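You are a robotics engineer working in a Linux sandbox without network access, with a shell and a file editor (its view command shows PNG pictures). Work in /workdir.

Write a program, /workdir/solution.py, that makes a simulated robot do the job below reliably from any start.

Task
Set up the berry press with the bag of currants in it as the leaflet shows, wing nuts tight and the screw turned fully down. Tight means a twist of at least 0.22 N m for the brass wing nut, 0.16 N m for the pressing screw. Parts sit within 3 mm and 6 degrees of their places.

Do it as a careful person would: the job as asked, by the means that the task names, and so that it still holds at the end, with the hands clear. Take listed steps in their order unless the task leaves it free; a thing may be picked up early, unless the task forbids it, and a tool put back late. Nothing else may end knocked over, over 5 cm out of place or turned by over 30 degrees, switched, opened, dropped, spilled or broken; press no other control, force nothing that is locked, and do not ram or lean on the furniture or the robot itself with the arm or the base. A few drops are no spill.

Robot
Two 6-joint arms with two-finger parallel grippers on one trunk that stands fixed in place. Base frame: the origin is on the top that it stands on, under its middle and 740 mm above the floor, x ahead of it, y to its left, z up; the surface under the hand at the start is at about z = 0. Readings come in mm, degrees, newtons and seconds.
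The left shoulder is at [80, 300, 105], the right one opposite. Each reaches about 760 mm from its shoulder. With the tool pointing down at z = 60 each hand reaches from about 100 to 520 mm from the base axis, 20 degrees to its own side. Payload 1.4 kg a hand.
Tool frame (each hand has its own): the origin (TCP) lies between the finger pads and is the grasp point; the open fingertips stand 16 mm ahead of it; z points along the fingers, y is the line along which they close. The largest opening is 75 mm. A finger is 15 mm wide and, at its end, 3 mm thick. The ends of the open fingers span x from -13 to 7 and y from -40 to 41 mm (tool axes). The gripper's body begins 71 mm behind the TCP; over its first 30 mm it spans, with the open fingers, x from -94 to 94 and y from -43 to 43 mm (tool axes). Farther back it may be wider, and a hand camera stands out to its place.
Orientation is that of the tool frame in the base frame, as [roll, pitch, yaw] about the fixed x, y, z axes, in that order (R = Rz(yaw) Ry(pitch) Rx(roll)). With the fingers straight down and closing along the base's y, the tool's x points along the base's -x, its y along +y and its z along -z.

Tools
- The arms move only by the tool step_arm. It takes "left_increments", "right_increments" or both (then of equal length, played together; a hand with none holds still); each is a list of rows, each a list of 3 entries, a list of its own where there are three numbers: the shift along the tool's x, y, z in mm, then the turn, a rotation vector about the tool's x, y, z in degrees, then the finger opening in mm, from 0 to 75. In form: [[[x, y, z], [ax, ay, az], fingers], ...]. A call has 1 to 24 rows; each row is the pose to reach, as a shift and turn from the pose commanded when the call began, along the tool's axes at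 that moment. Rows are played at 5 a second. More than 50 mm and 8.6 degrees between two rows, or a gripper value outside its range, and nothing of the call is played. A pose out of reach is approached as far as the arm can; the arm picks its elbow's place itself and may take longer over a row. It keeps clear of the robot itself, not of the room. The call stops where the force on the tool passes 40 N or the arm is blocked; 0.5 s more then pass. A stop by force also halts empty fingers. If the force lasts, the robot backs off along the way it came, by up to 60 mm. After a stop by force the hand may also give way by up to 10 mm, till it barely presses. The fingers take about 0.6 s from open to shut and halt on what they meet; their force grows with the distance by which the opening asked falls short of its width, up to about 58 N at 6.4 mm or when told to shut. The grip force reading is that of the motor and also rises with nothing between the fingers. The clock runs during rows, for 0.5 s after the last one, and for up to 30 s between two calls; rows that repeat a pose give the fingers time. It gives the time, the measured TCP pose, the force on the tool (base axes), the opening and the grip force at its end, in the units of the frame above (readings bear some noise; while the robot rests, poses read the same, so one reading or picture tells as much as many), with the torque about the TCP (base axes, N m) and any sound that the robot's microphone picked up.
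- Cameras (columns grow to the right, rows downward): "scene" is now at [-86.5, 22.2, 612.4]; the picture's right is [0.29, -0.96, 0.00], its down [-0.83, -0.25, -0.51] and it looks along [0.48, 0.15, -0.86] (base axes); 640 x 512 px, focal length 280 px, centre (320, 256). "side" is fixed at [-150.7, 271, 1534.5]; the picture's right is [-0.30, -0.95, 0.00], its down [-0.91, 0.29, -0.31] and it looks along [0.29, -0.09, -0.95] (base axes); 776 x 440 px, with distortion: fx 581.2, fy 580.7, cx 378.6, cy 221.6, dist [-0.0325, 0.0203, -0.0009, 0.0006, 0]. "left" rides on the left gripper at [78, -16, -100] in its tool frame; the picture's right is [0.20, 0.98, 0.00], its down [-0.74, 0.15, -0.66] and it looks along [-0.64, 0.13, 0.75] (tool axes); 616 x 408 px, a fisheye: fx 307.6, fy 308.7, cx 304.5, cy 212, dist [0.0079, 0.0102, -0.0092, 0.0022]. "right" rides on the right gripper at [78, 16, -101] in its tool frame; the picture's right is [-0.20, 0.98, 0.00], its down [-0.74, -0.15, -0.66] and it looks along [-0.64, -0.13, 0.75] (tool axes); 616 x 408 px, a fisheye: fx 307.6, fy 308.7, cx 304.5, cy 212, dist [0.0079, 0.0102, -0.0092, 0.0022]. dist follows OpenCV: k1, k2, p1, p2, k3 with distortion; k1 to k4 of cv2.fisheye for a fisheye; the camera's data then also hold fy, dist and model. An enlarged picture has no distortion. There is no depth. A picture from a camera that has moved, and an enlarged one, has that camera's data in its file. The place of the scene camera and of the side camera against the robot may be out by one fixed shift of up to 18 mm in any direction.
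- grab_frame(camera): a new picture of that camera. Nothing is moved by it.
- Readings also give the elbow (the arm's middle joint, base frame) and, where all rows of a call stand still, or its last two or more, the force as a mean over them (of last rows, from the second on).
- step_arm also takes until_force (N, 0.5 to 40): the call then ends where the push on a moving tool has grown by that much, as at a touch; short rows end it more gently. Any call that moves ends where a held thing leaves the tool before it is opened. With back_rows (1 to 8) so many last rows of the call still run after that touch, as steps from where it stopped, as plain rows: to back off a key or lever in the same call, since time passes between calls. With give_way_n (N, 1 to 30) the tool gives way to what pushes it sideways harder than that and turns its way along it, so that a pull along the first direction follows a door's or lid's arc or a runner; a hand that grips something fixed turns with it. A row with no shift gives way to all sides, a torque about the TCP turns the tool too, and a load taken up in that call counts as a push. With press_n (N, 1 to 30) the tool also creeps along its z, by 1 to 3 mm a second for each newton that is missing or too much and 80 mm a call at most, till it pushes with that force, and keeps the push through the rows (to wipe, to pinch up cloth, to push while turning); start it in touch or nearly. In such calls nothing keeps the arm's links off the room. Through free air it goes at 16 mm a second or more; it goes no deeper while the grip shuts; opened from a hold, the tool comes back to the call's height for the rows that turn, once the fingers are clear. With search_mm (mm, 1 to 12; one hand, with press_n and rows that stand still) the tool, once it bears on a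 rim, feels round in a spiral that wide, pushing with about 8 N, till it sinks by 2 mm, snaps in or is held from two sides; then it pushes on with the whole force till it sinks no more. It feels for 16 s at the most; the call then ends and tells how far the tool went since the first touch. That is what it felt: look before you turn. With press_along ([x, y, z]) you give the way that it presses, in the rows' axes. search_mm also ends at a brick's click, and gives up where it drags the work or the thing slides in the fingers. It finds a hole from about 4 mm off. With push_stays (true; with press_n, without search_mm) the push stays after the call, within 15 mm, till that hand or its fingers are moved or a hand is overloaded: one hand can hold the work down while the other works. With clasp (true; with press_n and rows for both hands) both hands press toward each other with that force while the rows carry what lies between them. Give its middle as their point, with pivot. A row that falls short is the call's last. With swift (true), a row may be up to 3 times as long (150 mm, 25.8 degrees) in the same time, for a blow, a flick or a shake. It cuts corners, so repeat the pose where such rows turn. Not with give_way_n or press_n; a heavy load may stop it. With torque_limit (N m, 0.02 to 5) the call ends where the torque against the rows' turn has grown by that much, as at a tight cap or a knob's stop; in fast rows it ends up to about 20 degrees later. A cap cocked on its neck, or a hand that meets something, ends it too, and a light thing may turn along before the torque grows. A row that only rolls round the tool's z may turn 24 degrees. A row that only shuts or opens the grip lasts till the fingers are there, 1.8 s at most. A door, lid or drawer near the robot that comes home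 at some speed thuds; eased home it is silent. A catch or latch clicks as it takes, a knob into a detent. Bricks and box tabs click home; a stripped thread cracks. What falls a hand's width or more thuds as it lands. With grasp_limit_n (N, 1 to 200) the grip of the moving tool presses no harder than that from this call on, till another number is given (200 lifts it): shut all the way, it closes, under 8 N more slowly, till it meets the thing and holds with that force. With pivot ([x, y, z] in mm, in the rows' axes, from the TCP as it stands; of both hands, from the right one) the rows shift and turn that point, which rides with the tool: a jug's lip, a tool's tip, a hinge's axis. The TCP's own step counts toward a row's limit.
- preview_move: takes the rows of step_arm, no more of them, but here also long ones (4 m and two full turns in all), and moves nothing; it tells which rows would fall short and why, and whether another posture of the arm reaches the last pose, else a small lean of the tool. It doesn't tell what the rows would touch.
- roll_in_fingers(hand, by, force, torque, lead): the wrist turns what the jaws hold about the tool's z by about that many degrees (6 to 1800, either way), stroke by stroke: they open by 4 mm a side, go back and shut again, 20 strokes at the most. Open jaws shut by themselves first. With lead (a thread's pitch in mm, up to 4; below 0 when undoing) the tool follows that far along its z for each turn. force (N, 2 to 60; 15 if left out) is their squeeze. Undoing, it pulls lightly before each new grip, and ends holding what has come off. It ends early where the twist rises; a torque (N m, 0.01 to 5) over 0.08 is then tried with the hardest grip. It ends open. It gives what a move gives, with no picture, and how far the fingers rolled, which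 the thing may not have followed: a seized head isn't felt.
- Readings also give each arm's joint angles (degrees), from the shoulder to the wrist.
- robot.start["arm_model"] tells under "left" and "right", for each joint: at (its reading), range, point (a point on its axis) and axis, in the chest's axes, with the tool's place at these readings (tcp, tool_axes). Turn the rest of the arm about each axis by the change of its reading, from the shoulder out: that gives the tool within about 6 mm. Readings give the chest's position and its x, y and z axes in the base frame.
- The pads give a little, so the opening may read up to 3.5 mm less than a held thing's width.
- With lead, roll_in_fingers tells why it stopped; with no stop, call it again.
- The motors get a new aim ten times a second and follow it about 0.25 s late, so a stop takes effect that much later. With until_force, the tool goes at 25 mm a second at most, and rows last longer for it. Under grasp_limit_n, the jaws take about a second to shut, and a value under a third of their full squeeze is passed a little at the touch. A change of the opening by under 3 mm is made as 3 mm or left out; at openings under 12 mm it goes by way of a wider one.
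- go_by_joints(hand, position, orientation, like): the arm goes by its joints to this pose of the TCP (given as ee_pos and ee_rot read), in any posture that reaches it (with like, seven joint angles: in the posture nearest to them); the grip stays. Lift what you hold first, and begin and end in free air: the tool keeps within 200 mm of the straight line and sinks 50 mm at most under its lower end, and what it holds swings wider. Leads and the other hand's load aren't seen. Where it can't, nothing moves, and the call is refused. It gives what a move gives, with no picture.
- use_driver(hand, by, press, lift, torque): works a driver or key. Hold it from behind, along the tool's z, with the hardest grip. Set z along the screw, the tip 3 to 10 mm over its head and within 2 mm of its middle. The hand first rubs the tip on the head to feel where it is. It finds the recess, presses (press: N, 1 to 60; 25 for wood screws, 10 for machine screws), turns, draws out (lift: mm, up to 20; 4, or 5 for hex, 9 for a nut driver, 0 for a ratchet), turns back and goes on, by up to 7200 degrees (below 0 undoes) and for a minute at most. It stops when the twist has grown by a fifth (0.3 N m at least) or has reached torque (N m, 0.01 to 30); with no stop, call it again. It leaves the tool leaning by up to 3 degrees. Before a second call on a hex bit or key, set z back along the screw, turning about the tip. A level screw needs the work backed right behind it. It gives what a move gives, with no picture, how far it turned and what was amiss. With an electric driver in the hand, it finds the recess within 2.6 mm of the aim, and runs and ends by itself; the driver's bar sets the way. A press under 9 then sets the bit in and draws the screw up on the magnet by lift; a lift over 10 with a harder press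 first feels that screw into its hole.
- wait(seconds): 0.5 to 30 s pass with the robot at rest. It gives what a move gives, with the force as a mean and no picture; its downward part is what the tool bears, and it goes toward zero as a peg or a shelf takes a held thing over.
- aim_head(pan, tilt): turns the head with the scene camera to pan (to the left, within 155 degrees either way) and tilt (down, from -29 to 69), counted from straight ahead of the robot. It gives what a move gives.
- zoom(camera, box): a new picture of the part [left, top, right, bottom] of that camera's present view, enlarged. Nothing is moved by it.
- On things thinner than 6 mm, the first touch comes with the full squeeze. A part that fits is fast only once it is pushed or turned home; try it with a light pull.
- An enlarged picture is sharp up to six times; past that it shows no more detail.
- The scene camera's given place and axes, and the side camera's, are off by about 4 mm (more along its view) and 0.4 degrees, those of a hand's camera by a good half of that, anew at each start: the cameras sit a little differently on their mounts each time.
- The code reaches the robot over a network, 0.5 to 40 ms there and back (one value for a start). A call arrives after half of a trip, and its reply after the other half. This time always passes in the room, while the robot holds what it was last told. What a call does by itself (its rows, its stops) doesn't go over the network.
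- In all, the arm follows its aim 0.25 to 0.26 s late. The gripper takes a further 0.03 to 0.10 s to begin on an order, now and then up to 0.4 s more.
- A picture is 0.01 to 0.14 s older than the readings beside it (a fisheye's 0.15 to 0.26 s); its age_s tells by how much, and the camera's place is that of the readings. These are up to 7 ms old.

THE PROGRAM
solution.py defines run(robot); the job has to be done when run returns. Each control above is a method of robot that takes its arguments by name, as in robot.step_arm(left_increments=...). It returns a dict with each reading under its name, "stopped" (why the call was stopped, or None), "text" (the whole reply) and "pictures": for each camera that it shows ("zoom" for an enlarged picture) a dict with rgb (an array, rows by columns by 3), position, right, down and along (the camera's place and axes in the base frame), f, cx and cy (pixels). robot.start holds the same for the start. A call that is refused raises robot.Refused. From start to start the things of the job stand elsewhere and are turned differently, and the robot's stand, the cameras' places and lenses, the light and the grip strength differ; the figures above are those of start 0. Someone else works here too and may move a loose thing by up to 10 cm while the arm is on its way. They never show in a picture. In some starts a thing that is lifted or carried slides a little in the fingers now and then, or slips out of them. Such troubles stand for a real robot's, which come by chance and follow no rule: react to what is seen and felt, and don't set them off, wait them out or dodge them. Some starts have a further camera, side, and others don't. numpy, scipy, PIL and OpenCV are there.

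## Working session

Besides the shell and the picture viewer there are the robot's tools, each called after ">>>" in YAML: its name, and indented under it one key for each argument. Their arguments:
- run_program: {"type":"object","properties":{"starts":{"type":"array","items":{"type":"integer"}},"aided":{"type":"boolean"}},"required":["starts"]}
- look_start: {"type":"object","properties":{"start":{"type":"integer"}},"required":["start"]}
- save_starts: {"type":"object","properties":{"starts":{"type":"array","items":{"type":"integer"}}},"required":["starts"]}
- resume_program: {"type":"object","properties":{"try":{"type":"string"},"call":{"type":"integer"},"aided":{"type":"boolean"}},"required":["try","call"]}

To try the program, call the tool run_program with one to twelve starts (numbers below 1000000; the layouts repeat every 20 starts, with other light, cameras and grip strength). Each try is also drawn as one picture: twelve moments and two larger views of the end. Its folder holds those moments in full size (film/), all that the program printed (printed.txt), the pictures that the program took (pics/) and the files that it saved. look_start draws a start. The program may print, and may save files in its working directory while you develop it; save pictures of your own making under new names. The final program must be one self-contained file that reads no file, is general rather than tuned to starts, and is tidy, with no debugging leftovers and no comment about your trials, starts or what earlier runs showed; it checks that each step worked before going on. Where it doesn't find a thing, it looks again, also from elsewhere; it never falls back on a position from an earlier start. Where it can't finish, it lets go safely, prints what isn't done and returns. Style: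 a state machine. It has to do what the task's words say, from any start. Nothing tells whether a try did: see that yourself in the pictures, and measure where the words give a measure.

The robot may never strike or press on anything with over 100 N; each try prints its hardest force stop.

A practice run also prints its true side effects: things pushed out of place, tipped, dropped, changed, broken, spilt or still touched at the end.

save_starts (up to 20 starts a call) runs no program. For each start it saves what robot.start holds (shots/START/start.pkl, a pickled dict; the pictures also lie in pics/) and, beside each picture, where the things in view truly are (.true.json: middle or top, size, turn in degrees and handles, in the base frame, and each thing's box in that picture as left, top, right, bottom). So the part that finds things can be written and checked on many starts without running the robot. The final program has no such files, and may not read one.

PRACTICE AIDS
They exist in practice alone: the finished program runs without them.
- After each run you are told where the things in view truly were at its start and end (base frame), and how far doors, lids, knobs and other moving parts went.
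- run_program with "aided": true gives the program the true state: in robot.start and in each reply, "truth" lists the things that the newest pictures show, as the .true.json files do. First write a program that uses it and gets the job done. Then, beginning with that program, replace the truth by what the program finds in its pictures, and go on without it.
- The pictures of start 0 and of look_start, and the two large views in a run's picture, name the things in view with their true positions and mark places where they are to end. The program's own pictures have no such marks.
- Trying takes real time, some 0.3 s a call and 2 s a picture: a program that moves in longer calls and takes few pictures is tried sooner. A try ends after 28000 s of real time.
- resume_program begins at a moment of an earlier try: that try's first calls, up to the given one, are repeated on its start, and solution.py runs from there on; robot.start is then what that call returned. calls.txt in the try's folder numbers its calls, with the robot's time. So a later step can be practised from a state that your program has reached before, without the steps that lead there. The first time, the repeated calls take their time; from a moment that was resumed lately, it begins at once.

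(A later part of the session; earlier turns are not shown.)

>>> run_program:
  starts: [28,29,30,31,32,33,34,35]

```text
start 28: the program ran to its end; ended at 539 s after 388 calls; force stops 0; side effects: none; picture: runs/030_start28/film.png
truly, at the start (base frame, mm): wooden drain grid middle [337.0, 670.0, 8.0], turned -154.0 degrees; stave basket half middle [186.0, 283.0, 45.0], turned -21.0 degrees; stave basket half middle [135.0, 536.0, 45.0], turned -110.0 degrees; brass-headed pin middle [288.0, -124.0, 47.0], turned -118.0 degrees; brass-headed pin middle [262.0, -173.0, 47.0], turned -118.0 degrees; tied bag of currants middle [425.0, 478.0, 37.0], turned -101.0 degrees; green pressing disc middle [247.0, 53.0, 14.0], turned 152.0 degrees; green yoke middle [414.0, -119.0, 9.0], turned -89.0 degrees; brass wing nut middle [154.0, -79.0, 11.0], turned 145.0 degrees; brass wing nut middle [441.0, 85.0, 11.0], turned 136.0 degrees; pressing screw middle [548.0, 20.0, 10.0], turned -68.0 degrees; pin holder middle [309.0, -167.0, 20.0], turned -118.0 degrees; berry press leaflet middle [699.0, 250.0, 133.0], turned -90.0 degrees
truly, at the end (base frame, mm): wooden drain grid middle [350.0, 250.0, 38.0], turned 90.0 degrees; stave basket half middle [215.0, 359.0, 34.0], turned 24.0 degrees; stave basket half middle [350.0, 277.0, 81.0], turned -90.0 degrees; brass-headed pin middle [288.0, -124.0, 47.0], turned -118.0 degrees; brass-headed pin middle [262.0, -173.0, 47.0], turned -118.0 degrees; tied bag of currants middle [425.0, 478.0, 37.0], turned -101.0 degrees; green pressing disc middle [247.0, 53.0, 14.0], turned 152.0 degrees; green yoke middle [414.0, -119.0, 9.0], turned -89.0 degrees; brass wing nut middle [154.0,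 -79.0, 11.0], turned 145.0 degrees; brass wing nut middle [441.0, 85.0, 11.0], turned 136.0 degrees; pressing screw middle [548.0, 20.0, 10.0], turned -68.0 degrees
right half: the half has slipped out of the fingers
right half: the left arm was stopped: stopped in row 6 (left hand): the held thing left the tool; the commanded pose is now the measured one
right half: the half is not to be seen
right half: the half is not to be seen
right half: the half is not to be seen
right half: the half is not to be seen
right half: the half is not to be seen
right half: the half is not to be seen
Not done: right half, front pin, back pin, bag, disc, yoke, left nut, right nut, screw
done 2 {'right half': 8} {} sim 538 wall 743 calls 388 rss 350

start 29: the program ran to its end; ended at 285 s after 195 calls; force stops 0; side effects: none; picture: runs/030_start29/film.png
truly, at the start (base frame, mm): wooden drain grid middle [504.0, 431.0, 8.0], turned 3.0 degrees; stave basket half middle [117.0, 155.0, 45.0], turned 127.0 degrees; stave basket half middle [344.0, 494.0, 45.0], turned -95.0 degrees; brass-headed pin middle [201.0, -332.0, 47.0], turned -80.0 degrees; brass-headed pin middle [211.0, -387.0, 47.0], turned -80.0 degrees; tied bag of currants middle [387.0, 303.0, 37.0], turned 179.0 degrees; green pressing disc middle [176.0, -42.0, 14.0], turned 81.0 degrees; green yoke middle [406.0, -307.0, 9.0], turned -94.0 degrees; brass wing nut middle [541.0, -163.0, 11.0], turned -135.0 degrees; brass wing nut middle [500.0, 141.0, 11.0], turned -26.0 degrees; pressing screw middle [238.0, -194.0, 10.0], turned -114.0 degrees; pin holder middle [244.0, -352.0, 20.0], turned -80.0 degrees; berry press leaflet middle [712.0, 80.0, 133.0], turned -90.0 degrees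; must basin middle [690.0, 530.0, 43.0], turned -90.0 degrees
truly, at the end (base frame, mm): wooden drain grid middle [352.0, 50.0, 38.0], turned -103.0 degrees; stave basket half middle [168.0, 498.0, 45.0], turned -180.0 degrees; stave basket half middle [354.0, 86.0, 81.0], turned -87.0 degrees; brass-headed pin middle [201.0, -332.0, 47.0], turned -80.0 degrees; brass-headed pin middle [211.0, -387.0, 47.0], turned -80.0 degrees; tied bag of currants middle [387.0, 303.0, 37.0], turned 179.0 degrees; green pressing disc middle [176.0, -42.0, 14.0], turned 81.0 degrees; green yoke middle [406.0, -307.0, 9.0], turned -94.0 degrees; brass wing nut middle [541.0, -163.0, 11.0], turned -135.0 degrees; brass wing nut middle [500.0, 141.0, 11.0], turned -26.0 degrees; pressing screw middle [238.0, -194.0, 10.0], turned -114.0 degrees
right half: the half does not go into its place
right half: the half is not to be seen in the fingers
right half: the half is not to be seen in the fingers
right half: the half is not to be seen in the fingers
right half: the half is not to be seen in the fingers
right half: the half is not to be seen in the fingers
right half: the half is not to be seen in the fingers
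right half: the half does not go into its place
Not done: grid, left half, right half, front pin, back pin, bag, disc, yoke, left nut, right nut, screw
done 2 {'right half': 8} {'left half': 1} sim 285 wall 500 calls 195 rss 354

start 30: the program ran to its end; ended at 1083 s after 767 calls; force stops 0; side effects: none; picture: runs/030_start30/film.png
truly, at the start (base frame, mm): wooden drain grid middle [342.0, 195.0, 8.0], turned 96.0 degrees; stave basket half middle [165.0, 72.0, 45.0], turned -33.0 degrees; stave basket half middle [260.0, 353.0, 45.0], turned 38.0 degrees; brass-headed pin middle [244.0, -353.0, 47.0], turned -107.0 degrees; brass-headed pin middle [228.0, -407.0, 47.0], turned -107.0 degrees; tied bag of currants middle [522.0, 116.0, 37.0], turned 1.0 degrees; green pressing disc middle [158.0, -104.0, 14.0], turned 32.0 degrees; green yoke middle [487.0, -424.0, 9.0], turned 73.0 degrees; brass wing nut middle [323.0, -516.0, 11.0], turned -129.0 degrees; brass wing nut middle [259.0, -274.0, 11.0], turned -137.0 degrees; pressing screw middle [300.0, -399.0, 49.0], turned -107.0 degrees; pin holder middle [273.0, -391.0, 20.0], turned -107.0 degrees; must basin middle [690.0, 430.0, 43.0], turned -90.0 degrees; berry press leaflet middle [691.0, -11.0, 133.0], turned -88.0 degrees
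truly, at the end (base frame, mm): wooden drain grid middle [351.0, -49.0, 38.0], turned 90.0 degrees; stave basket half middle [350.0, -23.0, 81.0], turned -90.0 degrees; stave basket half middle [350.0, -76.0, 81.0], turned 90.0 degrees; brass-headed pin middle [422.0, -49.0, 94.0], turned -77.0 degrees; brass-headed pin middle [278.0, -50.0, 94.0], turned -44.0 degrees; tied bag of currants middle [349.0, -49.0, 83.0], turned -30.0 degrees; green pressing disc middle [350.0, -50.0, 112.0], turned 17.0 degrees; green yoke middle [350.0, -49.0, 153.0], turned 90.0 degrees; brass wing nut middle [350.0, -150.0, 169.0], turned -160.0 degrees; brass wing nut middle [350.0, 50.0, 169.0], turned -147.0 degrees; pressing screw middle [350.0, -49.0, 170.0], turned 44.0 degrees
The press is set up.
done 11 {} {'right half': 1, 'disc': 1} sim 1083 wall 1543 calls 767 rss 354

start 31: the program ran to its end; ended at 1058 s after 742 calls; force stops 0; side effects: none; picture: runs/030_start31/film.png
truly, at the start (base frame, mm): wooden drain grid middle [507.0, 290.0, 8.0], turned -93.0 degrees; stave basket half middle [140.0, 121.0, 45.0], turned -76.0 degrees; stave basket half middle [263.0, 377.0, 45.0], turned 37.0 degrees; brass-headed pin middle [245.0, -342.0, 47.0], turned -97.0 degrees; brass-headed pin middle [239.0, -398.0, 47.0], turned -97.0 degrees; tied bag of currants middle [441.0, 137.0, 37.0], turned -139.0 degrees; green pressing disc middle [297.0, -232.0, 14.0], turned -120.0 degrees; green yoke middle [459.0, -333.0, 9.0], turned -97.0 degrees; brass wing nut middle [139.0, -426.0, 11.0], turned -7.0 degrees; brass wing nut middle [289.0, -468.0, 11.0], turned -131.0 degrees; pressing screw middle [115.0, -90.0, 10.0], turned -92.0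 degrees; pin holder middle [280.0, -375.0, 20.0], turned -97.0 degrees; must basin middle [640.0, 480.0, 43.0], turned -90.0 degrees; berry press leaflet middle [637.0, -40.0, 133.0], turned -86.0 degrees
truly, at the end (base frame, mm): wooden drain grid middle [300.0, 1.0, 38.0], turned -90.0 degrees; stave basket half middle [299.0, 27.0, 81.0], turned -91.0 degrees; stave basket half middle [299.0, -26.0, 81.0], turned 90.0 degrees; brass-headed pin middle [371.0, 0.0, 94.0], turned -60.0 degrees; brass-headed pin middle [227.0, 1.0, 94.0], turned -31.0 degrees; tied bag of currants middle [300.0, 0.0, 83.0], turned -170.0 degrees; green pressing disc middle [300.0, 1.0, 112.0], turned -90.0 degrees; green yoke middle [300.0, 0.0, 153.0], turned -90.0 degrees; brass wing nut middle [300.0, 100.0, 169.0], turned 53.0 degrees; brass wing nut middle [300.0, -100.0, 169.0], turned -145.0 degrees; pressing screw middle [300.0, 0.0, 170.0], turned 99.0 degrees
The press is set up.
done 11 {} {'right half': 1} sim 1058 wall 1552 calls 742 rss 354

start 32: the program ran to its end; ended at 631 s after 487 calls; force stops 0; side effects: none; picture: runs/030_start32/film.png
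truly, at the start (base frame, mm): wooden drain grid middle [452.0, 409.0, 8.0], turned 139.0 degrees; stave basket half middle [118.0, 131.0, 45.0], turned 147.0 degrees; stave basket half middle [226.0, 373.0, 45.0], turned -108.0 degrees; brass-headed pin middle [220.0, -332.0, 47.0], turned -89.0 degrees; brass-headed pin middle [221.0, -388.0, 47.0], turned -89.0 degrees; tied bag of currants middle [510.0, 253.0, 37.0], turned -54.0 degrees; green pressing disc middle [158.0, -132.0, 14.0], turned 51.0 degrees; green yoke middle [464.0, -265.0, 9.0], turned -77.0 degrees; brass wing nut middle [498.0, 128.0, 11.0], turned -34.0 degrees; brass wing nut middle [470.0, -82.0, 11.0], turned -47.0 degrees; pressing screw middle [446.0, -389.0, 10.0], turned -34.0 degrees; pin holder middle [259.0, -359.0, 20.0], turned -89.0 degrees; berry press leaflet middle [717.0, 83.0, 133.0], turned -90.0 degrees; must basin middle [690.0, 530.0, 43.0], turned -90.0 degrees
truly, at the end (base frame, mm): wooden drain grid middle [350.0, 50.0, 38.0], turned 91.0 degrees; stave basket half middle [349.0, 23.0, 81.0], turned 90.0 degrees; stave basket half middle [350.0, 75.0, 81.0], turned -91.0 degrees; brass-headed pin middle [412.0, -181.0, 15.0], turned -51.0 degrees; brass-headed pin middle [277.0, 49.0, 94.0], turned -5.0 degrees; tied bag of currants middle [510.0, 253.0, 37.0], turned -54.0 degrees; green pressing disc middle [158.0, -132.0, 14.0], turned 51.0 degrees; green yoke middle [464.0, -265.0, 9.0], turned -77.0 degrees; brass wing nut middle [498.0, 128.0, 11.0], turned -34.0 degrees; brass wing nut middle [470.0, -82.0, 11.0], turned -47.0 degrees; pressing screw middle [446.0, -389.0, 10.0], turned -34.0 degrees
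back pin: the right arm was stopped: stopped in row 13 (right hand): the held thing left the tool; the commanded pose is now the measured one
back pin: the pin is not to be seen
back pin: the pin is not to be seen
back pin: the pin is not to be seen
back pin: the pin is not to be seen
back pin: the pin is not to be seen
back pin: the pin is not to be seen
back pin: the pin is not to be seen
Not done: back pin, bag, disc, yoke, left nut, right nut, screw
done 4 {'back pin': 8} {} sim 631 wall 894 calls 487 rss 335

start 33: the program ran to its end; ended at 1155 s after 779 calls; force stops 0; side effects: none; picture: runs/030_start33/film.png
truly, at the start (base frame, mm): wooden drain grid middle [295.0, 347.0, 8.0], turned 167.0 degrees; stave basket half middle [314.0, 146.0, 45.0], turned -1.0 degrees; stave basket half middle [153.0, 85.0, 45.0], turned -5.0 degrees; brass-headed pin middle [158.0, -398.0, 47.0], turned -56.0 degrees; brass-headed pin middle [190.0, -445.0, 47.0], turned -56.0 degrees; tied bag of currants middle [439.0, 149.0, 37.0], turned -64.0 degrees; green pressing disc middle [485.0, -26.0, 14.0], turned -152.0 degrees; green yoke middle [534.0, -357.0, 9.0], turned -76.0 degrees; brass wing nut middle [253.0, -187.0, 11.0], turned -157.0 degrees; brass wing nut middle [448.0, -268.0, 11.0], turned 117.0 degrees; pressing screw middle [401.0, -528.0, 10.0], turned -158.0 degrees; pin holder middle [205.0, -400.0, 20.0], turned -56.0 degrees; must basin middle [690.0, 430.0, 43.0], turned -90.0 degrees; berry press leaflet middle [701.0, -14.0, 133.0], turned -93.0 degrees
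truly, at the end (base frame, mm): wooden drain grid middle [349.0, -50.0, 38.0], turned 90.0 degrees; stave basket half middle [350.0, -79.0, 81.0], turned 94.0 degrees; stave basket half middle [347.0, -25.0, 81.0], turned -86.0 degrees; brass-headed pin middle [420.0, -46.0, 94.0], turned 34.0 degrees; brass-headed pin middle [277.0, -57.0, 94.0], turned 62.0 degrees; tied bag of currants middle [349.0, -48.0, 83.0], turned -94.0 degrees; green pressing disc middle [349.0, -51.0, 112.0], turned -165.0 degrees; green yoke middle [350.0, -50.0, 153.0], turned 90.0 degrees; brass wing nut middle [350.0, 50.0, 169.0], turned -147.0 degrees; brass wing nut middle [350.0, -150.0, 169.0], turned -162.0 degrees; pressing screw middle [350.0, -50.0, 170.0], turned -102.0 degrees
screw: the screw is not to be seen in its place
Not done: left half
done 11 {'screw': 1} {} sim 1154 wall 1702 calls 779 rss 374

start 34: the program ran to its end; ended at 1062 s after 731 calls; force stops 0; side effects: none; picture: runs/030_start34/film.png
truly, at the start (base frame, mm): wooden drain grid middle [481.0, 469.0, 8.0], turned -56.0 degrees; stave basket half middle [235.0, 239.0, 45.0], turned 117.0 degrees; stave basket half middle [238.0, 413.0, 45.0], turned -130.0 degrees; brass-headed pin middle [274.0, -309.0, 47.0], turned -89.0 degrees; brass-headed pin middle [274.0, -365.0, 47.0], turned -89.0 degrees; tied bag of currants middle [480.0, 263.0, 37.0], turned 31.0 degrees; green pressing disc middle [184.0, 77.0, 14.0], turned -171.0 degrees; green yoke middle [453.0, -334.0, 9.0], turned -108.0 degrees; brass wing nut middle [141.0, -144.0, 11.0], turned -168.0 degrees; brass wing nut middle [523.0, -53.0, 11.0], turned -64.0 degrees; pressing screw middle [150.0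, -70.0, 10.0], turned 176.0 degrees; pin holder middle [312.0, -336.0, 20.0], turned -89.0 degrees; must basin middle [690.0, 530.0, 43.0], turned -90.0 degrees; berry press leaflet middle [692.0, -16.0, 133.0], turned -90.0 degrees
truly, at the end (base frame, mm): wooden drain grid middle [350.0, 50.0, 38.0], turned -90.0 degrees; stave basket half middle [351.0, 24.0, 81.0], turned 91.0 degrees; stave basket half middle [350.0, 77.0, 81.0], turned -89.0 degrees; brass-headed pin middle [279.0, 50.0, 94.0], turned -58.0 degrees; brass-headed pin middle [422.0, 51.0, 94.0], turned -55.0 degrees; tied bag of currants middle [351.0, 51.0, 83.0], turned -14.0 degrees; green pressing disc middle [351.0, 51.0, 112.0], turned 174.0 degrees; green yoke middle [350.0, 51.0, 153.0], turned -90.0 degrees; brass wing nut middle [350.0, 150.0, 169.0], turned -127.0 degrees; brass wing nut middle [350.0, -50.0, 169.0], turned -55.0 degrees; pressing screw middle [350.0, 51.0, 170.0], turned 116.0 degrees
The press is set up.
done 11 {} {'back pin': 1} sim 1062 wall 1513 calls 731 rss 341

start 35: the program ran to its end; ended at 414 s after 330 calls; force stops 0; side effects: none; picture: runs/030_start35/film.png
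truly, at the start (base frame, mm): wooden drain grid middle [453.0, 297.0, 8.0], turned -113.0 degrees; stave basket half middle [134.0, -136.0, 45.0], turned 101.0 degrees; stave basket half middle [262.0, 251.0, 45.0], turned -27.0 degrees; brass-headed pin middle [153.0, -523.0, 47.0], turned -63.0 degrees; brass-headed pin middle [179.0, -573.0, 47.0], turned -63.0 degrees; tied bag of currants middle [448.0, 89.0, 37.0], turned -101.0 degrees; green pressing disc middle [276.0, -376.0, 14.0], turned 101.0 degrees; green yoke middle [460.0, -286.0, 9.0], turned 81.0 degrees; brass wing nut middle [545.0, -388.0, 11.0], turned -114.0 degrees; brass wing nut middle [502.0, -68.0, 11.0], turned 50.0 degrees; pressing screw middle [490.0, -479.0, 10.0], turned 9.0 degrees; must basin middle [690.0, 330.0, 43.0], turned -90.0 degrees; berry press leaflet middle [699.0, -176.0, 133.0], turned -88.0 degrees; pin holder middle [200.0, -531.0, 20.0], turned -63.0 degrees
truly, at the end (base frame, mm): wooden drain grid middle [350.0, -149.0, 38.0], turned -87.0 degrees; stave basket half middle [340.0, -195.0, 81.0], turned 73.0 degrees; stave basket half middle [344.0, -110.0, 81.0], turned -80.0 degrees; brass-headed pin middle [510.0, -186.0, 6.0], turned -137.0 degrees; brass-headed pin middle [278.0, -148.0, 94.0], turned 46.0 degrees; tied bag of currants middle [448.0, 89.0, 37.0], turned -101.0 degrees; green pressing disc middle [276.0, -376.0, 14.0], turned 101.0 degrees; green yoke middle [460.0, -286.0, 9.0], turned 81.0 degrees; brass wing nut middle [545.0, -388.0, 11.0], turned -114.0 degrees; brass wing nut middle [502.0, -68.0, 11.0], turned 50.0 degrees; pressing screw middle [490.0, -479.0, 10.0], turned 9.0 degrees; pin holder middle [200.0, -531.0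, 20.0], turned -63.0 degrees
grid: the left arm was stopped: stopped in row 5 (left hand): the held thing left the tool; the commanded pose is now the measured one
right half: the half does not go into its place
back pin: the pin does not go into its place
back pin: the lugs are not in line
back pin: the lugs are not in line
back pin: the lugs are not in line
back pin: the lugs are not in line
back pin: the lugs are not in line
back pin: the lugs are not in line
back pin: the lugs are not in line
back pin: the lugs are not in line
Not done: left half, right half, back pin, bag, disc, yoke, left nut, right nut, screw
done 4 {'grid': 1, 'right half': 1, 'back pin': 9} {'left half': 1} sim 414 wall 741 calls 330 rss 369
```

```bash
cd /workdir/dev; ls; wc -l src/*; cat src/i_job.py
```

```text
build.py
c1.py
c10.py
c11.py
c2.py
c3.py
c4.py
c5.py
c6.py
c7.py
c8.py
c9.py
calcore.py
calposes.pkl
calshapes.py
cf
cfg.json
col.pkl
crop.py
e1.py
fstat.py
k0.py
k1.py
kin.py
lg
o1.txt
o2.txt
offl.py
offl2.py
old_helpers.py
ov.py
p_bag.json
p_base.json
p_disc.json
p_grid.json
p_half.json
p_holder.json
p_nut.json
p_pin.json
p_screw.json
p_yoke.json
qstat.py
sheet.py
sol.py
src
src_bak1
src_bak2
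sub.py
t1.py
t10.py
t11.py
t12.py
t13.py
t14.py
t15.py
t16.py
t17.py
t18.py
t2.py
t3.py
t4.py
t5.py
t6.py
t7.py
t8.py
t9.py
tr
x_collect.py
x_dev.py
x_exp.py
   174 src/a_geometry.py
   202 src/b_shapes.py
   309 src/c_vision.py
   140 src/d_belief.py
   371 src/e_planner.py
   156 src/f_rig.py
   203 src/g_eyes.py
    71 src/h_places.py
   595 src/i_job.py
  2221 total


# ---------------------------------------------------------------------------------- the job

SLIP = np.array([1.5, 0.2, 1.5, 0.5, 3, 0.5])
SETTLING = np.array([1.5, 1.5, 2, 1, 1, 1])
PLACE_SHIFT, PLACE_TURN, LUG_MISS = 2.4, 4.5, 1.7
STRAY, HINDRANCE = 6, 16
NUT_TWIST, SCREW_TWIST = 0.36, 0.3
MOST_TROUBLES, MOST_CORRECTIONS = 7, 2
SET_DOWN = (Stop(25), Stop(1, 2.5))
CORRECTION = (Stop(1), Stop(0.8, 0.9, guided=False))


class Job:
    """The state machine. Each state is a method that returns the next one."""

    def __init__(self, robot):
        self.belief = Belief()
        self.rig = Rig(robot, self.belief)
        self.eyes = Eyes(self.rig)
        self.done, self.seats = {}, {}
        self.troubles, self.corrections = Counter(), Counter()
        self.name = self.move = self.way = self.hand = self.turning = None
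        self.banned = []

    @property
    def step(self):
        return next((step for step in STEPS if step.title not in self.done), None)

    @property
    def kind(self):
        return self.name.split()[0]

    def run(self):
        state = self.begin
        while state:
            try:
                state = state()
            except Trouble as trouble:
                state = self.react(state, trouble)

    def react(self, state, trouble):
        title = self.step.title if self.step else "end"
        print(f"{title}: {trouble}")
        self.troubles[title] += 1
        if state == self.finish:
            return self.report
        if self.troubles[title] > MOST_TROUBLES + 1 or self.step is None:
            return self.finish
        if "press" not in self.belief.places:
            return self.survey
        return self.give_up if self.troubles[title] > MOST_TROUBLES else self.recover

    # ---- finding things

    def begin(self):
        for hand in SIDE:
            self.rig.travel(hand, [self.belief.joints[hand] - (0, 30, 0, 0, 0, 0), park_joints(hand)], [ROW_SHIFT] * 2)
        return self.survey

    def survey(self):
        self.eyes.survey()
        if "press" not in self.belief.places or not self.eyes.glance("press"):
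            raise Trouble("the press is not to be seen")
        return self.calibrate

    def calibrate(self):
        """Learn each arm's errors by looking at the press in different postures."""
        for hand in SIDE:
            self.take_hand(hand)
            for wrist in ((0, 0), (40, 70), (-40, 70), (-40, -70), (40, -70)):
                for joints in viewpoints(self.belief, hand, self.belief.middle("press"), 270, wrist)[:1]:
                    self.rig.go(hand, joints, above_all=True)
                    self.eyes.measure(self.rig.picture(hand), "press")
        return self.sweep

    def sweep(self):
        """Look with the hands' cameras for whatever the head has not found."""
        for hand in reversed(SIDE):
            for x, y in SWEEP:
                if self.belief.missing:
                    self.take_hand(hand)
                    self.eyes.look_down(hand, (x, y * SIDE[hand], 0))
        return self.plan

    def search(self):
        """Look for the present part over the whole table."""
        self.park()
        self.eyes.identify_missing(self.eyes.table_views())
        self.sweep()
        if self.name not in self.belief.places:
            raise Trouble(f"the {self.kind} is not to be seen")
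        return self.plan

    def hunt(self):
        """The part is not where it was: look for it round there."""
        places, step = self.belief.places, self.step
        lost = "holder" if places[self.name].parent == "holder" else self.name
        centre = self.belief.middle(lost)
        over_seat = norm((inv(step.seat) @ self.belief.relative(lost, "press"))[:2, 3]) < 40
        gone = [name for name in places if lost in (name, places[name].parent)]
        if places[lost].parent in SIDE:
            del places[lost]
        if over_seat and self.seek_seated():
            return self.plan
        self.park()
        for name in gone:
            places.pop(name, None)
        self.eyes.identify(lost, [self.eyes.top_view(self.rig.close_up((*centre[:2], 20), 230), centre, 140)])
        return self.plan

    def overlook(self, point):
        """A picture from above of a point of the press."""
        for joints in viewpoints(self.belief, self.hand, (*point[:2], max(point[2] + 20, 120)), 230, (0, 0))[:1]:
            self.rig.go(self.hand, joints)
        return self.rig.picture(self.hand)

    def seek_seated(self):
        """Look from above for the part in its place. Says if it is there."""
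        picture = self.overlook((self.anchor() @ self.step.seat)[:3, 3])
        self.eyes.measure(picture, "press")
        yaws = np.arange(0, 180, 30) if kind_of(self.name).period == 180 else [0]
        return self.find_seated(picture, -np.arange(0, self.step.travel + 2, 4), yaws, FAIR_MATCH)

    def take_hand(self, hand):
        """Work with this hand from now on, the other being out of the way."""
        self.rig.park(*set(SIDE) - {hand})
        self.hand = hand

    def park(self):
        for hand in SIDE:
            self.rig.park(hand)

    # ---- choosing a move

    def anchor(self, guided=True):
        """The axes in which the present step's seat is given: the press's, moved along with the guides."""
        pivot = shift(*self.step.seat[:3, 3])
        errors = [untwist(inv(pivot) @ self.belief.relative(self.done[guide], "press") @ inv(self.seats[guide]) @ pivot)
                  for guide in self.step.guides if guided]
        error = twist(np.mean(errors or [np.zeros(6)], 0) * self.step.shares)
        return self.belief.pose("press") @ pivot @ error @ inv(pivot)

    def target(self, stop):
        """The pose of the part at a stop of its way."""
        base = self.anchor(stop.guided or self.step.title == "right half") if self.move.final else HERE
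        return base @ stop.offset @ self.move.seat

    def nearly_seated(self, step, name):
        pose = self.belief.relative(name, "press")
        return (self.belief.places[name].parent == "press"
                and norm(pose[:2, 3] - step.seat[:2, 3]) < (30 if step.kind == "half" else 9)
                and tilt_of(pose) < (2.5 if step.kind in ("grid", "half") else 15))

    def plan(self):
        if self.step is None:
            return self.finish
        self.review()
        step = self.step
        names = [name for name in PARTS if name.startswith(step.kind) and name not in self.done.values()]
        known = [name for name in names if name in self.belief.places]
        if not known:
            self.name = names[0]
            return self.search
        seated = [name for name in known if self.nearly_seated(step, name)]
        if seated and step.travel:
            self.name = seated[0]
            return self.prepare_nut if step.kind == "nut" else self.prepare_screw
        self.way = CORRECTION if seated else step.way
        seats = self.anchor() @ step.seats
        if seated:
            turned = abs(wrap(yaw_of(seats) - yaw_of(self.belief.pose(seated[0]))))
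            seats = seats[turned <= max(turned.min(), 20)]
        offsets = self.anchor() @ np.array([stop.offset for stop in self.way]) @ inv(self.anchor())
        moves = {name: plan_move(self.belief, name, offsets @ seats[:, None], bool(seated), self.banned)
                 for name in seated or known}
        if not any(moves.values()):
            if seated and step.title in self.seats:
                self.done[step.title] = seated[0]
                return self.plan
            self.name = known[self.troubles[step.title] % len(known)]
            raise Trouble(f"no hand can take the {step.kind} to its place")
        self.name, self.move = min(((name, move) for name, move in moves.items() if move), key=lambda pair: pair[1].cost)
        if self.move.final:
            self.move.seat = inv(self.way[-1].offset) @ inv(self.anchor()) @ self.move.seat
        else:
            self.way = SET_DOWN
        place = self.belief.places[self.name]
        place.remainder = place.remainder @ self.move.symmetry
        self.take_hand(self.move.hand)
        return self.approach

    # ---- picking up

    def grasping(self, distance=0):
        return back_off(self.belief.pose(self.name) @ self.move.grasp.tool, distance, self.move.grasp.rise)

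    def look_at_pick(self, doubt=0, picture=None):
        """Measure the part that is about to be taken, and what it stands in. Says if it was seen."""
        picture = picture or self.rig.picture(self.hand)
        parent = self.belief.places[self.name].parent
        if parent != "table":
            seen = self.eyes.measure(picture, parent, on_top(parent, doubt, doubt) * (parent == "holder"))
            return self.eyes.measure(picture, self.name) or (seen and parent == "press")
        return self.eyes.measure(picture, self.name, on_top(self.name, doubt, doubt))

    def approach(self):
        self.rig.asked_gap[self.hand] = self.move.grasp.opening
        self.rig.go(self.hand, self.belief.joints_for(self.hand, self.grasping(HOVER)))
        picture = self.rig.picture(self.hand)
        if not self.look_at_pick(3, picture):
            return self.hunt
        if self.belief.places[self.name].parent == "table" and self.eyes.mistaken(picture, self.name):
            raise Trouble(f"the {self.kind} is turned otherwise than it seemed")
        return self.grasp

    def grasp(self):
        hand, grasp = self.hand, self.move.grasp
        self.rig.glide(hand, self.grasping(18), 40)
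        if not self.look_at_pick(0.5):
            return self.hunt
        for _ in range(4):
            self.rig.glide(hand, self.grasping(), 30)
            self.look_at_pick()
            if norm(self.grasping()[:3, 3] - self.belief.pose(hand)[:3, 3]) < 1.5:
                break
        gap = self.rig.grip(hand, 0, 3, grasp_limit_n=kind_of(self.name).squeeze)
        if not grasp.width - 4.5 < gap < grasp.width + 3.5:
            raise Trouble(f"the fingers shut to {gap:.0f} mm, not on the {self.kind}")
        self.belief.hand_on(self.name, hand, inv(grasp.tool), (1, 0, 1, 0, 1, grasp.round), (0.5, 0.3, 0.5, 1, 1, 1),
                            inv(grasp.tool) @ grasp.frame)
        if self.way is CORRECTION:
            self.look(SLIP)
            return self.fit
        self.rig.nudge(hand, (0, 0, self.move.lift), 50)
        self.look(SLIP)
        return self.carry

    # ---- putting down

    def gripping(self):
        return self.rig.gap[self.hand] > min(self.move.grasp.width - 4, 5)

    def watch(self, picture, name):
        """Measure a part that has been put in its place. A half is light, and a touch may swing it."""
        return self.eyes.follow(picture, name, on_top(name, 0.3, 0.2), on_top(name, 1, 1) * (4 if "half" in name else 1))

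    def look(self, doubt):
        """Measure the held part in the fingers, and what it goes to."""
        if not self.gripping():
            raise Trouble(f"the {self.kind} has slipped out of the fingers")
        picture = self.rig.picture(self.hand)
        if self.move.final and norm(self.belief.relative(self.name, "press")[:2, 3]) < 130:
            self.eyes.measure(picture, "press")
            for guide in self.step.guides:
                self.watch(picture, self.done[guide])
        return self.eyes.follow(picture, self.name, doubt, 4 * SLIP)

    def placing(self, stop, deeper=0):
        return shift(z=-deeper) @ self.target(stop) @ self.belief.relative(self.hand, self.name)

    def miss(self, stop):
        """How far the foot of the part is from a stop: sideways, and its highest point upward."""
        kind = kind_of(self.name)
        foot = kind.shape.corners[kind.shape.corners[:, 2] < 1]
        misses = apply(self.belief.pose(self.name), foot) - apply(self.target(stop), foot)
        return norm(misses[:, :2]).max() if kind.period else norm(misses[:, :2].mean(0)), misses[:, 2].mean()

    def steer(self, stop):
        """Bring the held part to a stop, looking and correcting. Says if it got there."""
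        for attempt in range(10):
            self.rig.glide(self.hand, self.placing(stop), 30, stop.hop)
            self.look(SLIP / 4)
            sideways, upward = self.miss(stop)
            if max(sideways, abs(upward) / 2) < stop.tolerance * (1 + 0.08 * attempt):
                return True
            if norm(self.rig.force(self.hand)) > HINDRANCE or attempt and sideways > 1.5 * STRAY:
                break
        return stop is self.way[-1] and sideways < STRAY and upward < 2.5

    def push(self, stop):
        """Lower the held part to a stop, along whatever guides it. Says if it got there."""
        for deeper in (0, 2.5, 5):
            if self.miss(stop)[1] > min(deeper, 2.5):
                self.rig.line(self.hand, self.rig.readings_for(self.hand, self.placing(stop, deeper)), stop.speed, until_force=14)
                self.look(SLIP / 2)
        if self.miss(stop)[1] > 2.5 and self.troubles[self.step.title] % 2:
            self.rig.feel(self.hand)
            self.look(SLIP)
        sideways, upward = self.miss(stop)
        return sideways < STRAY and upward <= 2.5

    def carry(self):
        self.rig.go(self.hand, self.belief.joints_for(self.hand, self.placing(self.way[0])))
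        if not self.look(SLIP):
            raise Trouble(f"the {self.kind} is not to be seen in the fingers")
        return self.fit

    def fit(self):
        if self.move.final and self.way is not CORRECTION and self.lug_gap() > 2 * LUG_MISS:
            raise Trouble("the lugs are not in line")
        for stop in self.way[1:]:
            if not (self.steer(stop) if stop.tolerance else self.push(stop)):
                self.withdraw(stop)
                raise Trouble(f"the {self.kind} does not go into its place")
        return self.release

    def withdraw(self, stop):
        """Take the part back along its way."""
        self.rig.relax(self.hand)
        way = self.way[:self.way.index(stop)][::-1]
        self.rig.nudge(self.hand, (0, 0, max(-self.miss(way[0])[1], 0)))
        self.rig.line(self.hand, self.rig.readings_for(self.hand, np.array([self.placing(earlier) for earlier in way])), 40)

    def release(self):
        hand, grasp = self.hand, self.move.grasp
        self.rig.relax(hand)
        self.rig.grip(hand, grasp.opening)
        self.belief.hand_on(self.name, "press" if self.move.final else "table", self.move.seat, ON_TOP, SETTLING)
        self.rig.glide(hand, back_off(self.belief.pose(hand), HOVER, grasp.rise))
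        if self.move.final:
            return self.check
        return self.plan if self.look_at_pick() else self.hunt

    # ---- checking

    def astray(self, step, name):
        """How far a part is from its place, as a share of what is put up with."""
        kind = kind_of(name)
        pose = inv(shift(z=-step.travel) @ step.seat) @ self.belief.relative(name, "press")
        turned = wrap(yaw_of(pose), kind.period) if kind.period and not step.travel else 0
        middle = kind.shape.centre * (1 if step.kind == "half" else (0, 0, 1))
        shifted = (apply(pose, [middle])[0] - middle) * (1, 1, 0.7)
        return max(norm(shifted) / PLACE_SHIFT, np.hypot(turned, tilt_of(pose)) / PLACE_TURN)

    def lugs(self):
        """For both halves, how far the lugs that still have to be pinned are from their places."""
        lugs = np.outer((1,) if "front pin" in self.done else (1, -1), (LUG_SPACING, 0, 0)) + (0, 0, HALF_SEAT + TOP_LUG)
        return np.array([apply(self.belief.relative(self.done[title], "press") @ inv(self.seats[title]), lugs) - lugs
                         for title in BASKET])[..., :2]

    def lug_gap(self):
        return norm(np.subtract(*self.lugs())).max() if self.step.kind == "pin" else 0

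    def review(self):
        """Take up again a step whose part is not quite in its place, while it can still be got at."""
        count = len(self.done)
        if self.step is not STEPS[count]:
            return
        steps = STEPS[1:count] if self.step.kind == "bag" else STEPS[count - 1:count]
        faults = [step.title for step in steps if not step.travel and self.astray(step, self.done[step.title]) > 1]
        if self.lug_gap() > LUG_MISS:
            faults = [BASKET[k] for k in np.argsort(-norm(self.lugs()).max(1))] + faults
        for title in faults:
            if self.corrections[title] < MOST_CORRECTIONS:
                self.corrections[title] += 1
                del self.done[title]
                return

    def inspect(self, picture):
        """Measure the press, the basket and the present part. Says if that was seen."""
        self.eyes.measure(picture, "press")
        for name in self.done.values():
            if name.startswith(("half", "pin")):
                self.watch(picture, name)
        return self.eyes.follow(picture, self.name, None, (2, 2, 8, 3, 3, 3))

    def check(self):
        """See that the part has come to rest in its place, and that those before it have kept theirs."""
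        seen = self.inspect(self.rig.picture(self.hand))
        if self.kind == "pin":
            seen = self.inspect(self.overlook(self.belief.middle("press"))) or seen
        if not seen and not self.seek_seated():
            raise Trouble(f"the {self.kind} is not to be seen in its place")
        if not self.step.travel:
            self.seats[self.step.title] = self.move.seat
            self.done[self.step.title] = self.name
        return self.plan

    # ---- turning the nuts

    def height_left(self):
        return self.belief.relative(self.name, "press")[2, 3] - self.step.seat[2, 3] + self.step.travel

    def turned(self, degrees, pitch, doubt):
        """Note that the threaded part has been turned clockwise."""
        place = self.belief.places[self.name]
        place.remainder = place.remainder @ shift(z=-pitch * degrees / 360) @ turn(Z, -degrees)
        self.belief.loosen(self.name, (0.03, 0.03, 0.05 + pitch / 20, 0.05, 0.05, doubt))

    def find_seated(self, picture, heights, yaws, least=GOOD_MATCH):
        """Look for the part in its place, at these heights and turns from its seat. Says if it is there."""
        poses = inv(self.belief.pose("press")) @ self.anchor() @ self.step.seat @ shift(z=heights)[:, None] @ turn(Z, yaws)
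        sigmas = (0.5, 0.5, 1.5, 0.8, 0.8, 12) if self.step.travel else (2.5, 2.5, 2, 2, 2, 12 * bool(kind_of(self.name).period))
        return self.eyes.choose(picture, self.name, "press", poses.reshape(-1, 4, 4), sigmas, least)

    def look_at_thread(self, afresh=False):
        picture = self.rig.picture(self.hand)
        self.eyes.measure(picture, "press")
        if afresh or not self.eyes.follow(picture, self.name, None, (0.5, 0.5, 2, 0.5, 0.5, 25)):
            yaws = yaw_of(self.belief.relative(self.name, "press")) + np.arange(0, 180, 30)
            if not self.find_seated(picture, [self.height_left() - self.step.travel], yaws):
                raise Trouble(f"the {self.kind} is not to be seen on its thread")

    def around(self, bearings, up=0):
        """The readings for the turning tool at bearings about the threaded part."""
        centre = shift(*self.belief.pose(self.name)[:3, 3])
        return self.rig.readings_for(self.hand, self.turning.tools(centre @ shift(z=up), bearings))

    def bearing(self):
        return self.turning.bearing(self.belief.pose(self.name), self.belief.pose(self.hand))

    def resistance(self):
        """The torque about the threaded part's axis that the tool meets in turning clockwise."""
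        lever = (self.belief.pose(self.hand)[:3, 3] - self.belief.pose(self.name)[:3, 3]) / 1000
        return self.rig.reply[self.hand + "_moment"][2] + np.cross(lever, self.rig.force(self.hand))[2]

    def enter(self, bearing, gap):
        """Bring the turning tool down beside the threaded part."""
        self.take_hand(self.turning.hand)
        self.rig.grip(self.hand, gap, grasp_limit_n=10)
        self.rig.go(self.hand, solve(shoulder(self.hand), self.around(bearing, ENTRY_HEIGHT)))
        self.look_at_thread(afresh=True)
        self.rig.line(self.hand, self.around(bearing), 40)
        self.rig.settle(self.hand)
        self.look_at_thread()

    def leave(self):
        """Let go of the threaded part, and count it as done if it is down."""
        self.rig.nudge(self.hand, (0, 0, ENTRY_HEIGHT), 40)
        self.look_at_thread()
        if self.height_left() > 2.5:
            raise Trouble(f"the {self.kind} is stuck {self.height_left():.0f} mm above its seat")
        self.done[self.step.title] = self.name
        return self.plan

    def prepare_nut(self):
        self.turning = plan_strokes(self.belief, self.name, self.height_left())
        self.enter(self.turning.entry, NUT_OPENING)
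        return self.wind

    def swing(self, end, stride, sink=0, **options):
        start = self.bearing()
        shares = np.r_[np.linspace(0, 1, int(abs(end - start) / stride) + 2)[1:], 1]
        return self.rig.play(self.hand, self.around(start + shares * (end - start), -sink * shares), **options)

    def wind(self):
        """One stroke: take the nut by its hub or across its wings, and swing round it."""
        hand, turning = self.hand, self.turning
        if len(turning.drags) > MOST_STROKES:
            raise Trouble("the nut turns without getting tight")
        bearings = np.arange(turning.first, turning.last, -2)
        skews = abs(wrap(bearings - yaw_of(self.belief.pose(self.name)), 180))
        start = bearings[np.argmax((skews < 18) | (skews > 82))]
        self.swing(start, 7.5)
        self.rig.settle(hand)
        self.rig.grip(hand, 0, grasp_limit_n=60)
        start, slow = self.bearing(), self.height_left() < 1.3
        stopped = self.swing(turning.last, 2.5 if slow else 7.5, NUT_PITCH * (start - turning.last) / 360, torque_limit=0.2)
        tight = stopped and self.height_left() < 3 and self.tighten_nut()
        if not stopped:
            turning.drags.append(self.resistance())
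        self.turned(start - self.bearing(), NUT_PITCH, 5)
        self.rig.grip(hand, NUT_OPENING)
        if tight:
            self.swing(turning.entry, 7.5)
            return self.leave
        turning.drags += [0.1] * bool(stopped)
        self.look_at_thread()
        return self.wind

    def tighten_nut(self):
        """Twist on in small steps till the nut is tight. Says if it is."""
        needed, pivot = NUT_TWIST + self.turning.drag, shift(*self.belief.pose(self.name)[:3, 3] - self.rig.offset(self.hand))
        for _ in range(14):
            if self.resistance() > needed or self.bearing() < self.turning.last - 3:
                break
            if self.rig.line(self.hand, pivot @ turn(Z, -1.5) @ inv(pivot) @ self.rig.aim[self.hand], 20):
                break
        tight = self.resistance() > needed
        self.rig.line(self.hand, self.rig.read[self.hand], 20)
        return tight

    # ---- turning the screw

    def bar(self):
        """The bearing of that end of the screw's bar which is pushed away from the robot."""
        return self.turning.entry + wrap(yaw_of(self.belief.pose(self.name)) - self.turning.entry, 180)

    def prepare_screw(self):
        self.turning = plan_stirring(self.belief, self.name, self.height_left())
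        self.enter(self.bar() + 55, 0)
        return self.stir

    def follow_bar(self):
        """Note how far the fingers have pushed the bar on."""
        ahead = wrap(yaw_of(self.belief.pose(self.name)) - self.bearing() + BAR_LEAD - 30, 180) + 30
        self.turned(max(ahead, 0), SCREW_PITCH, 4)

    def stir(self):
        """Push the screw's bar round with the shut fingers, till it holds them back."""
        turning, bearing = self.turning, self.bearing()
        for _ in range(3):
            if len(turning.drags) > MOST_STIRS:
                raise Trouble("the screw turns without getting tight")
            angles = np.linspace(0, 40 if self.height_left() < 2.5 else 60, 4)[1:]
            stopped = self.rig.play(self.hand, self.around(bearing - angles, -SCREW_PITCH * angles / 360))
            bearing -= angles[-1]
            self.follow_bar()
            if stopped or wrap(self.bearing() - bearing) > 28:
                return self.tighten_screw
            turning.drags.append(self.resistance())
        self.look_at_thread()
        return self.stir

    def tighten_screw(self):
        """Push the bar on, away from the robot, where the fingers can't ride up on it, till the screw is tight."""
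        hand = self.hand
        self.rig.line(hand, self.around(self.bearing() + 25), 40)
        self.look_at_thread()
        if abs(wrap(self.bar() + 45 - self.bearing())) > 90:
            self.rig.nudge(hand, (0, 0, ENTRY_HEIGHT), 40)
            self.enter(self.bar() + 45, 0)
        start, needed = self.bar(), SCREW_TWIST + self.turning.drag
        self.rig.line(hand, self.around(start + np.array([BAR_LEAD, 5])), 30)
        for _ in range(14):
            tangent = -turn(Z, self.bearing() - BAR_LEAD)[:3, 1]
            if self.resistance() > needed or wrap(start - self.bearing()) > 15 or self.rig.nudge(hand, 3.5 * tangent):
                break
        tight = self.resistance() > needed
        self.follow_bar()
        self.rig.line(hand, self.around(self.bearing() + 25), 40)
        if tight:
            return self.leave
        self.turning.drags += [self.turning.drag] * 5
        self.look_at_thread()
        return self.stir

    # ---- when something has gone wrong, and at the end

    def recover(self):
        hand = self.hand
        if hand and self.belief.held_by(hand):
            if not self.gripping():
                self.rig.pause(1)
                return self.hunt
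            self.look(SLIP)
            if self.way is CORRECTION:
                return self.release
            return self.set_aside if self.troubles[self.step.title] % 3 == 0 else self.carry
        if hand and not self.rig.parked(hand):
            self.rig.relax(hand)
            self.rig.grip(hand, min(self.rig.gap[hand] + 20, WIDE_OPEN))
            self.rig.nudge(hand, (0, 0, 15))
        if self.name in self.belief.places and self.name not in self.done.values():
            if self.move:
                self.banned.append((self.move.hand, self.move.grasp))
            self.park()
            if not self.eyes.glance(self.name, on_top(self.name, 3, 10)):
                return self.hunt
        return self.plan

    def set_aside(self):
        """Put the held part down on the table, to take it afresh."""
        self.banned.append((self.hand, self.move.grasp))
        move = plan_rest(self.belief, self.name, self.hand, self.move.grasp)
        if move:
            self.move, self.way = move, SET_DOWN
        return self.carry

    def give_up(self):
        if self.hand and self.belief.held_by(self.hand) and self.gripping():
            self.set_aside()
            self.carry()
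            self.fit()
            self.release()
        return self.finish

    def finish(self):
        for hand in SIDE:
            if self.belief.held_by(hand):
                self.rig.grip(hand, WIDE_OPEN)
                del self.belief.places[self.belief.held_by(hand)]
        self.park()
        return self.report

    def report(self):
        undone = [step.title for step in STEPS
                  if step.title not in self.done or self.astray(step, self.done[step.title]) > 3 / PLACE_SHIFT]
        print("Not done: " + ", ".join(undone) if undone else "The press is set up.")


def run(robot):
    Job(robot).run()
```

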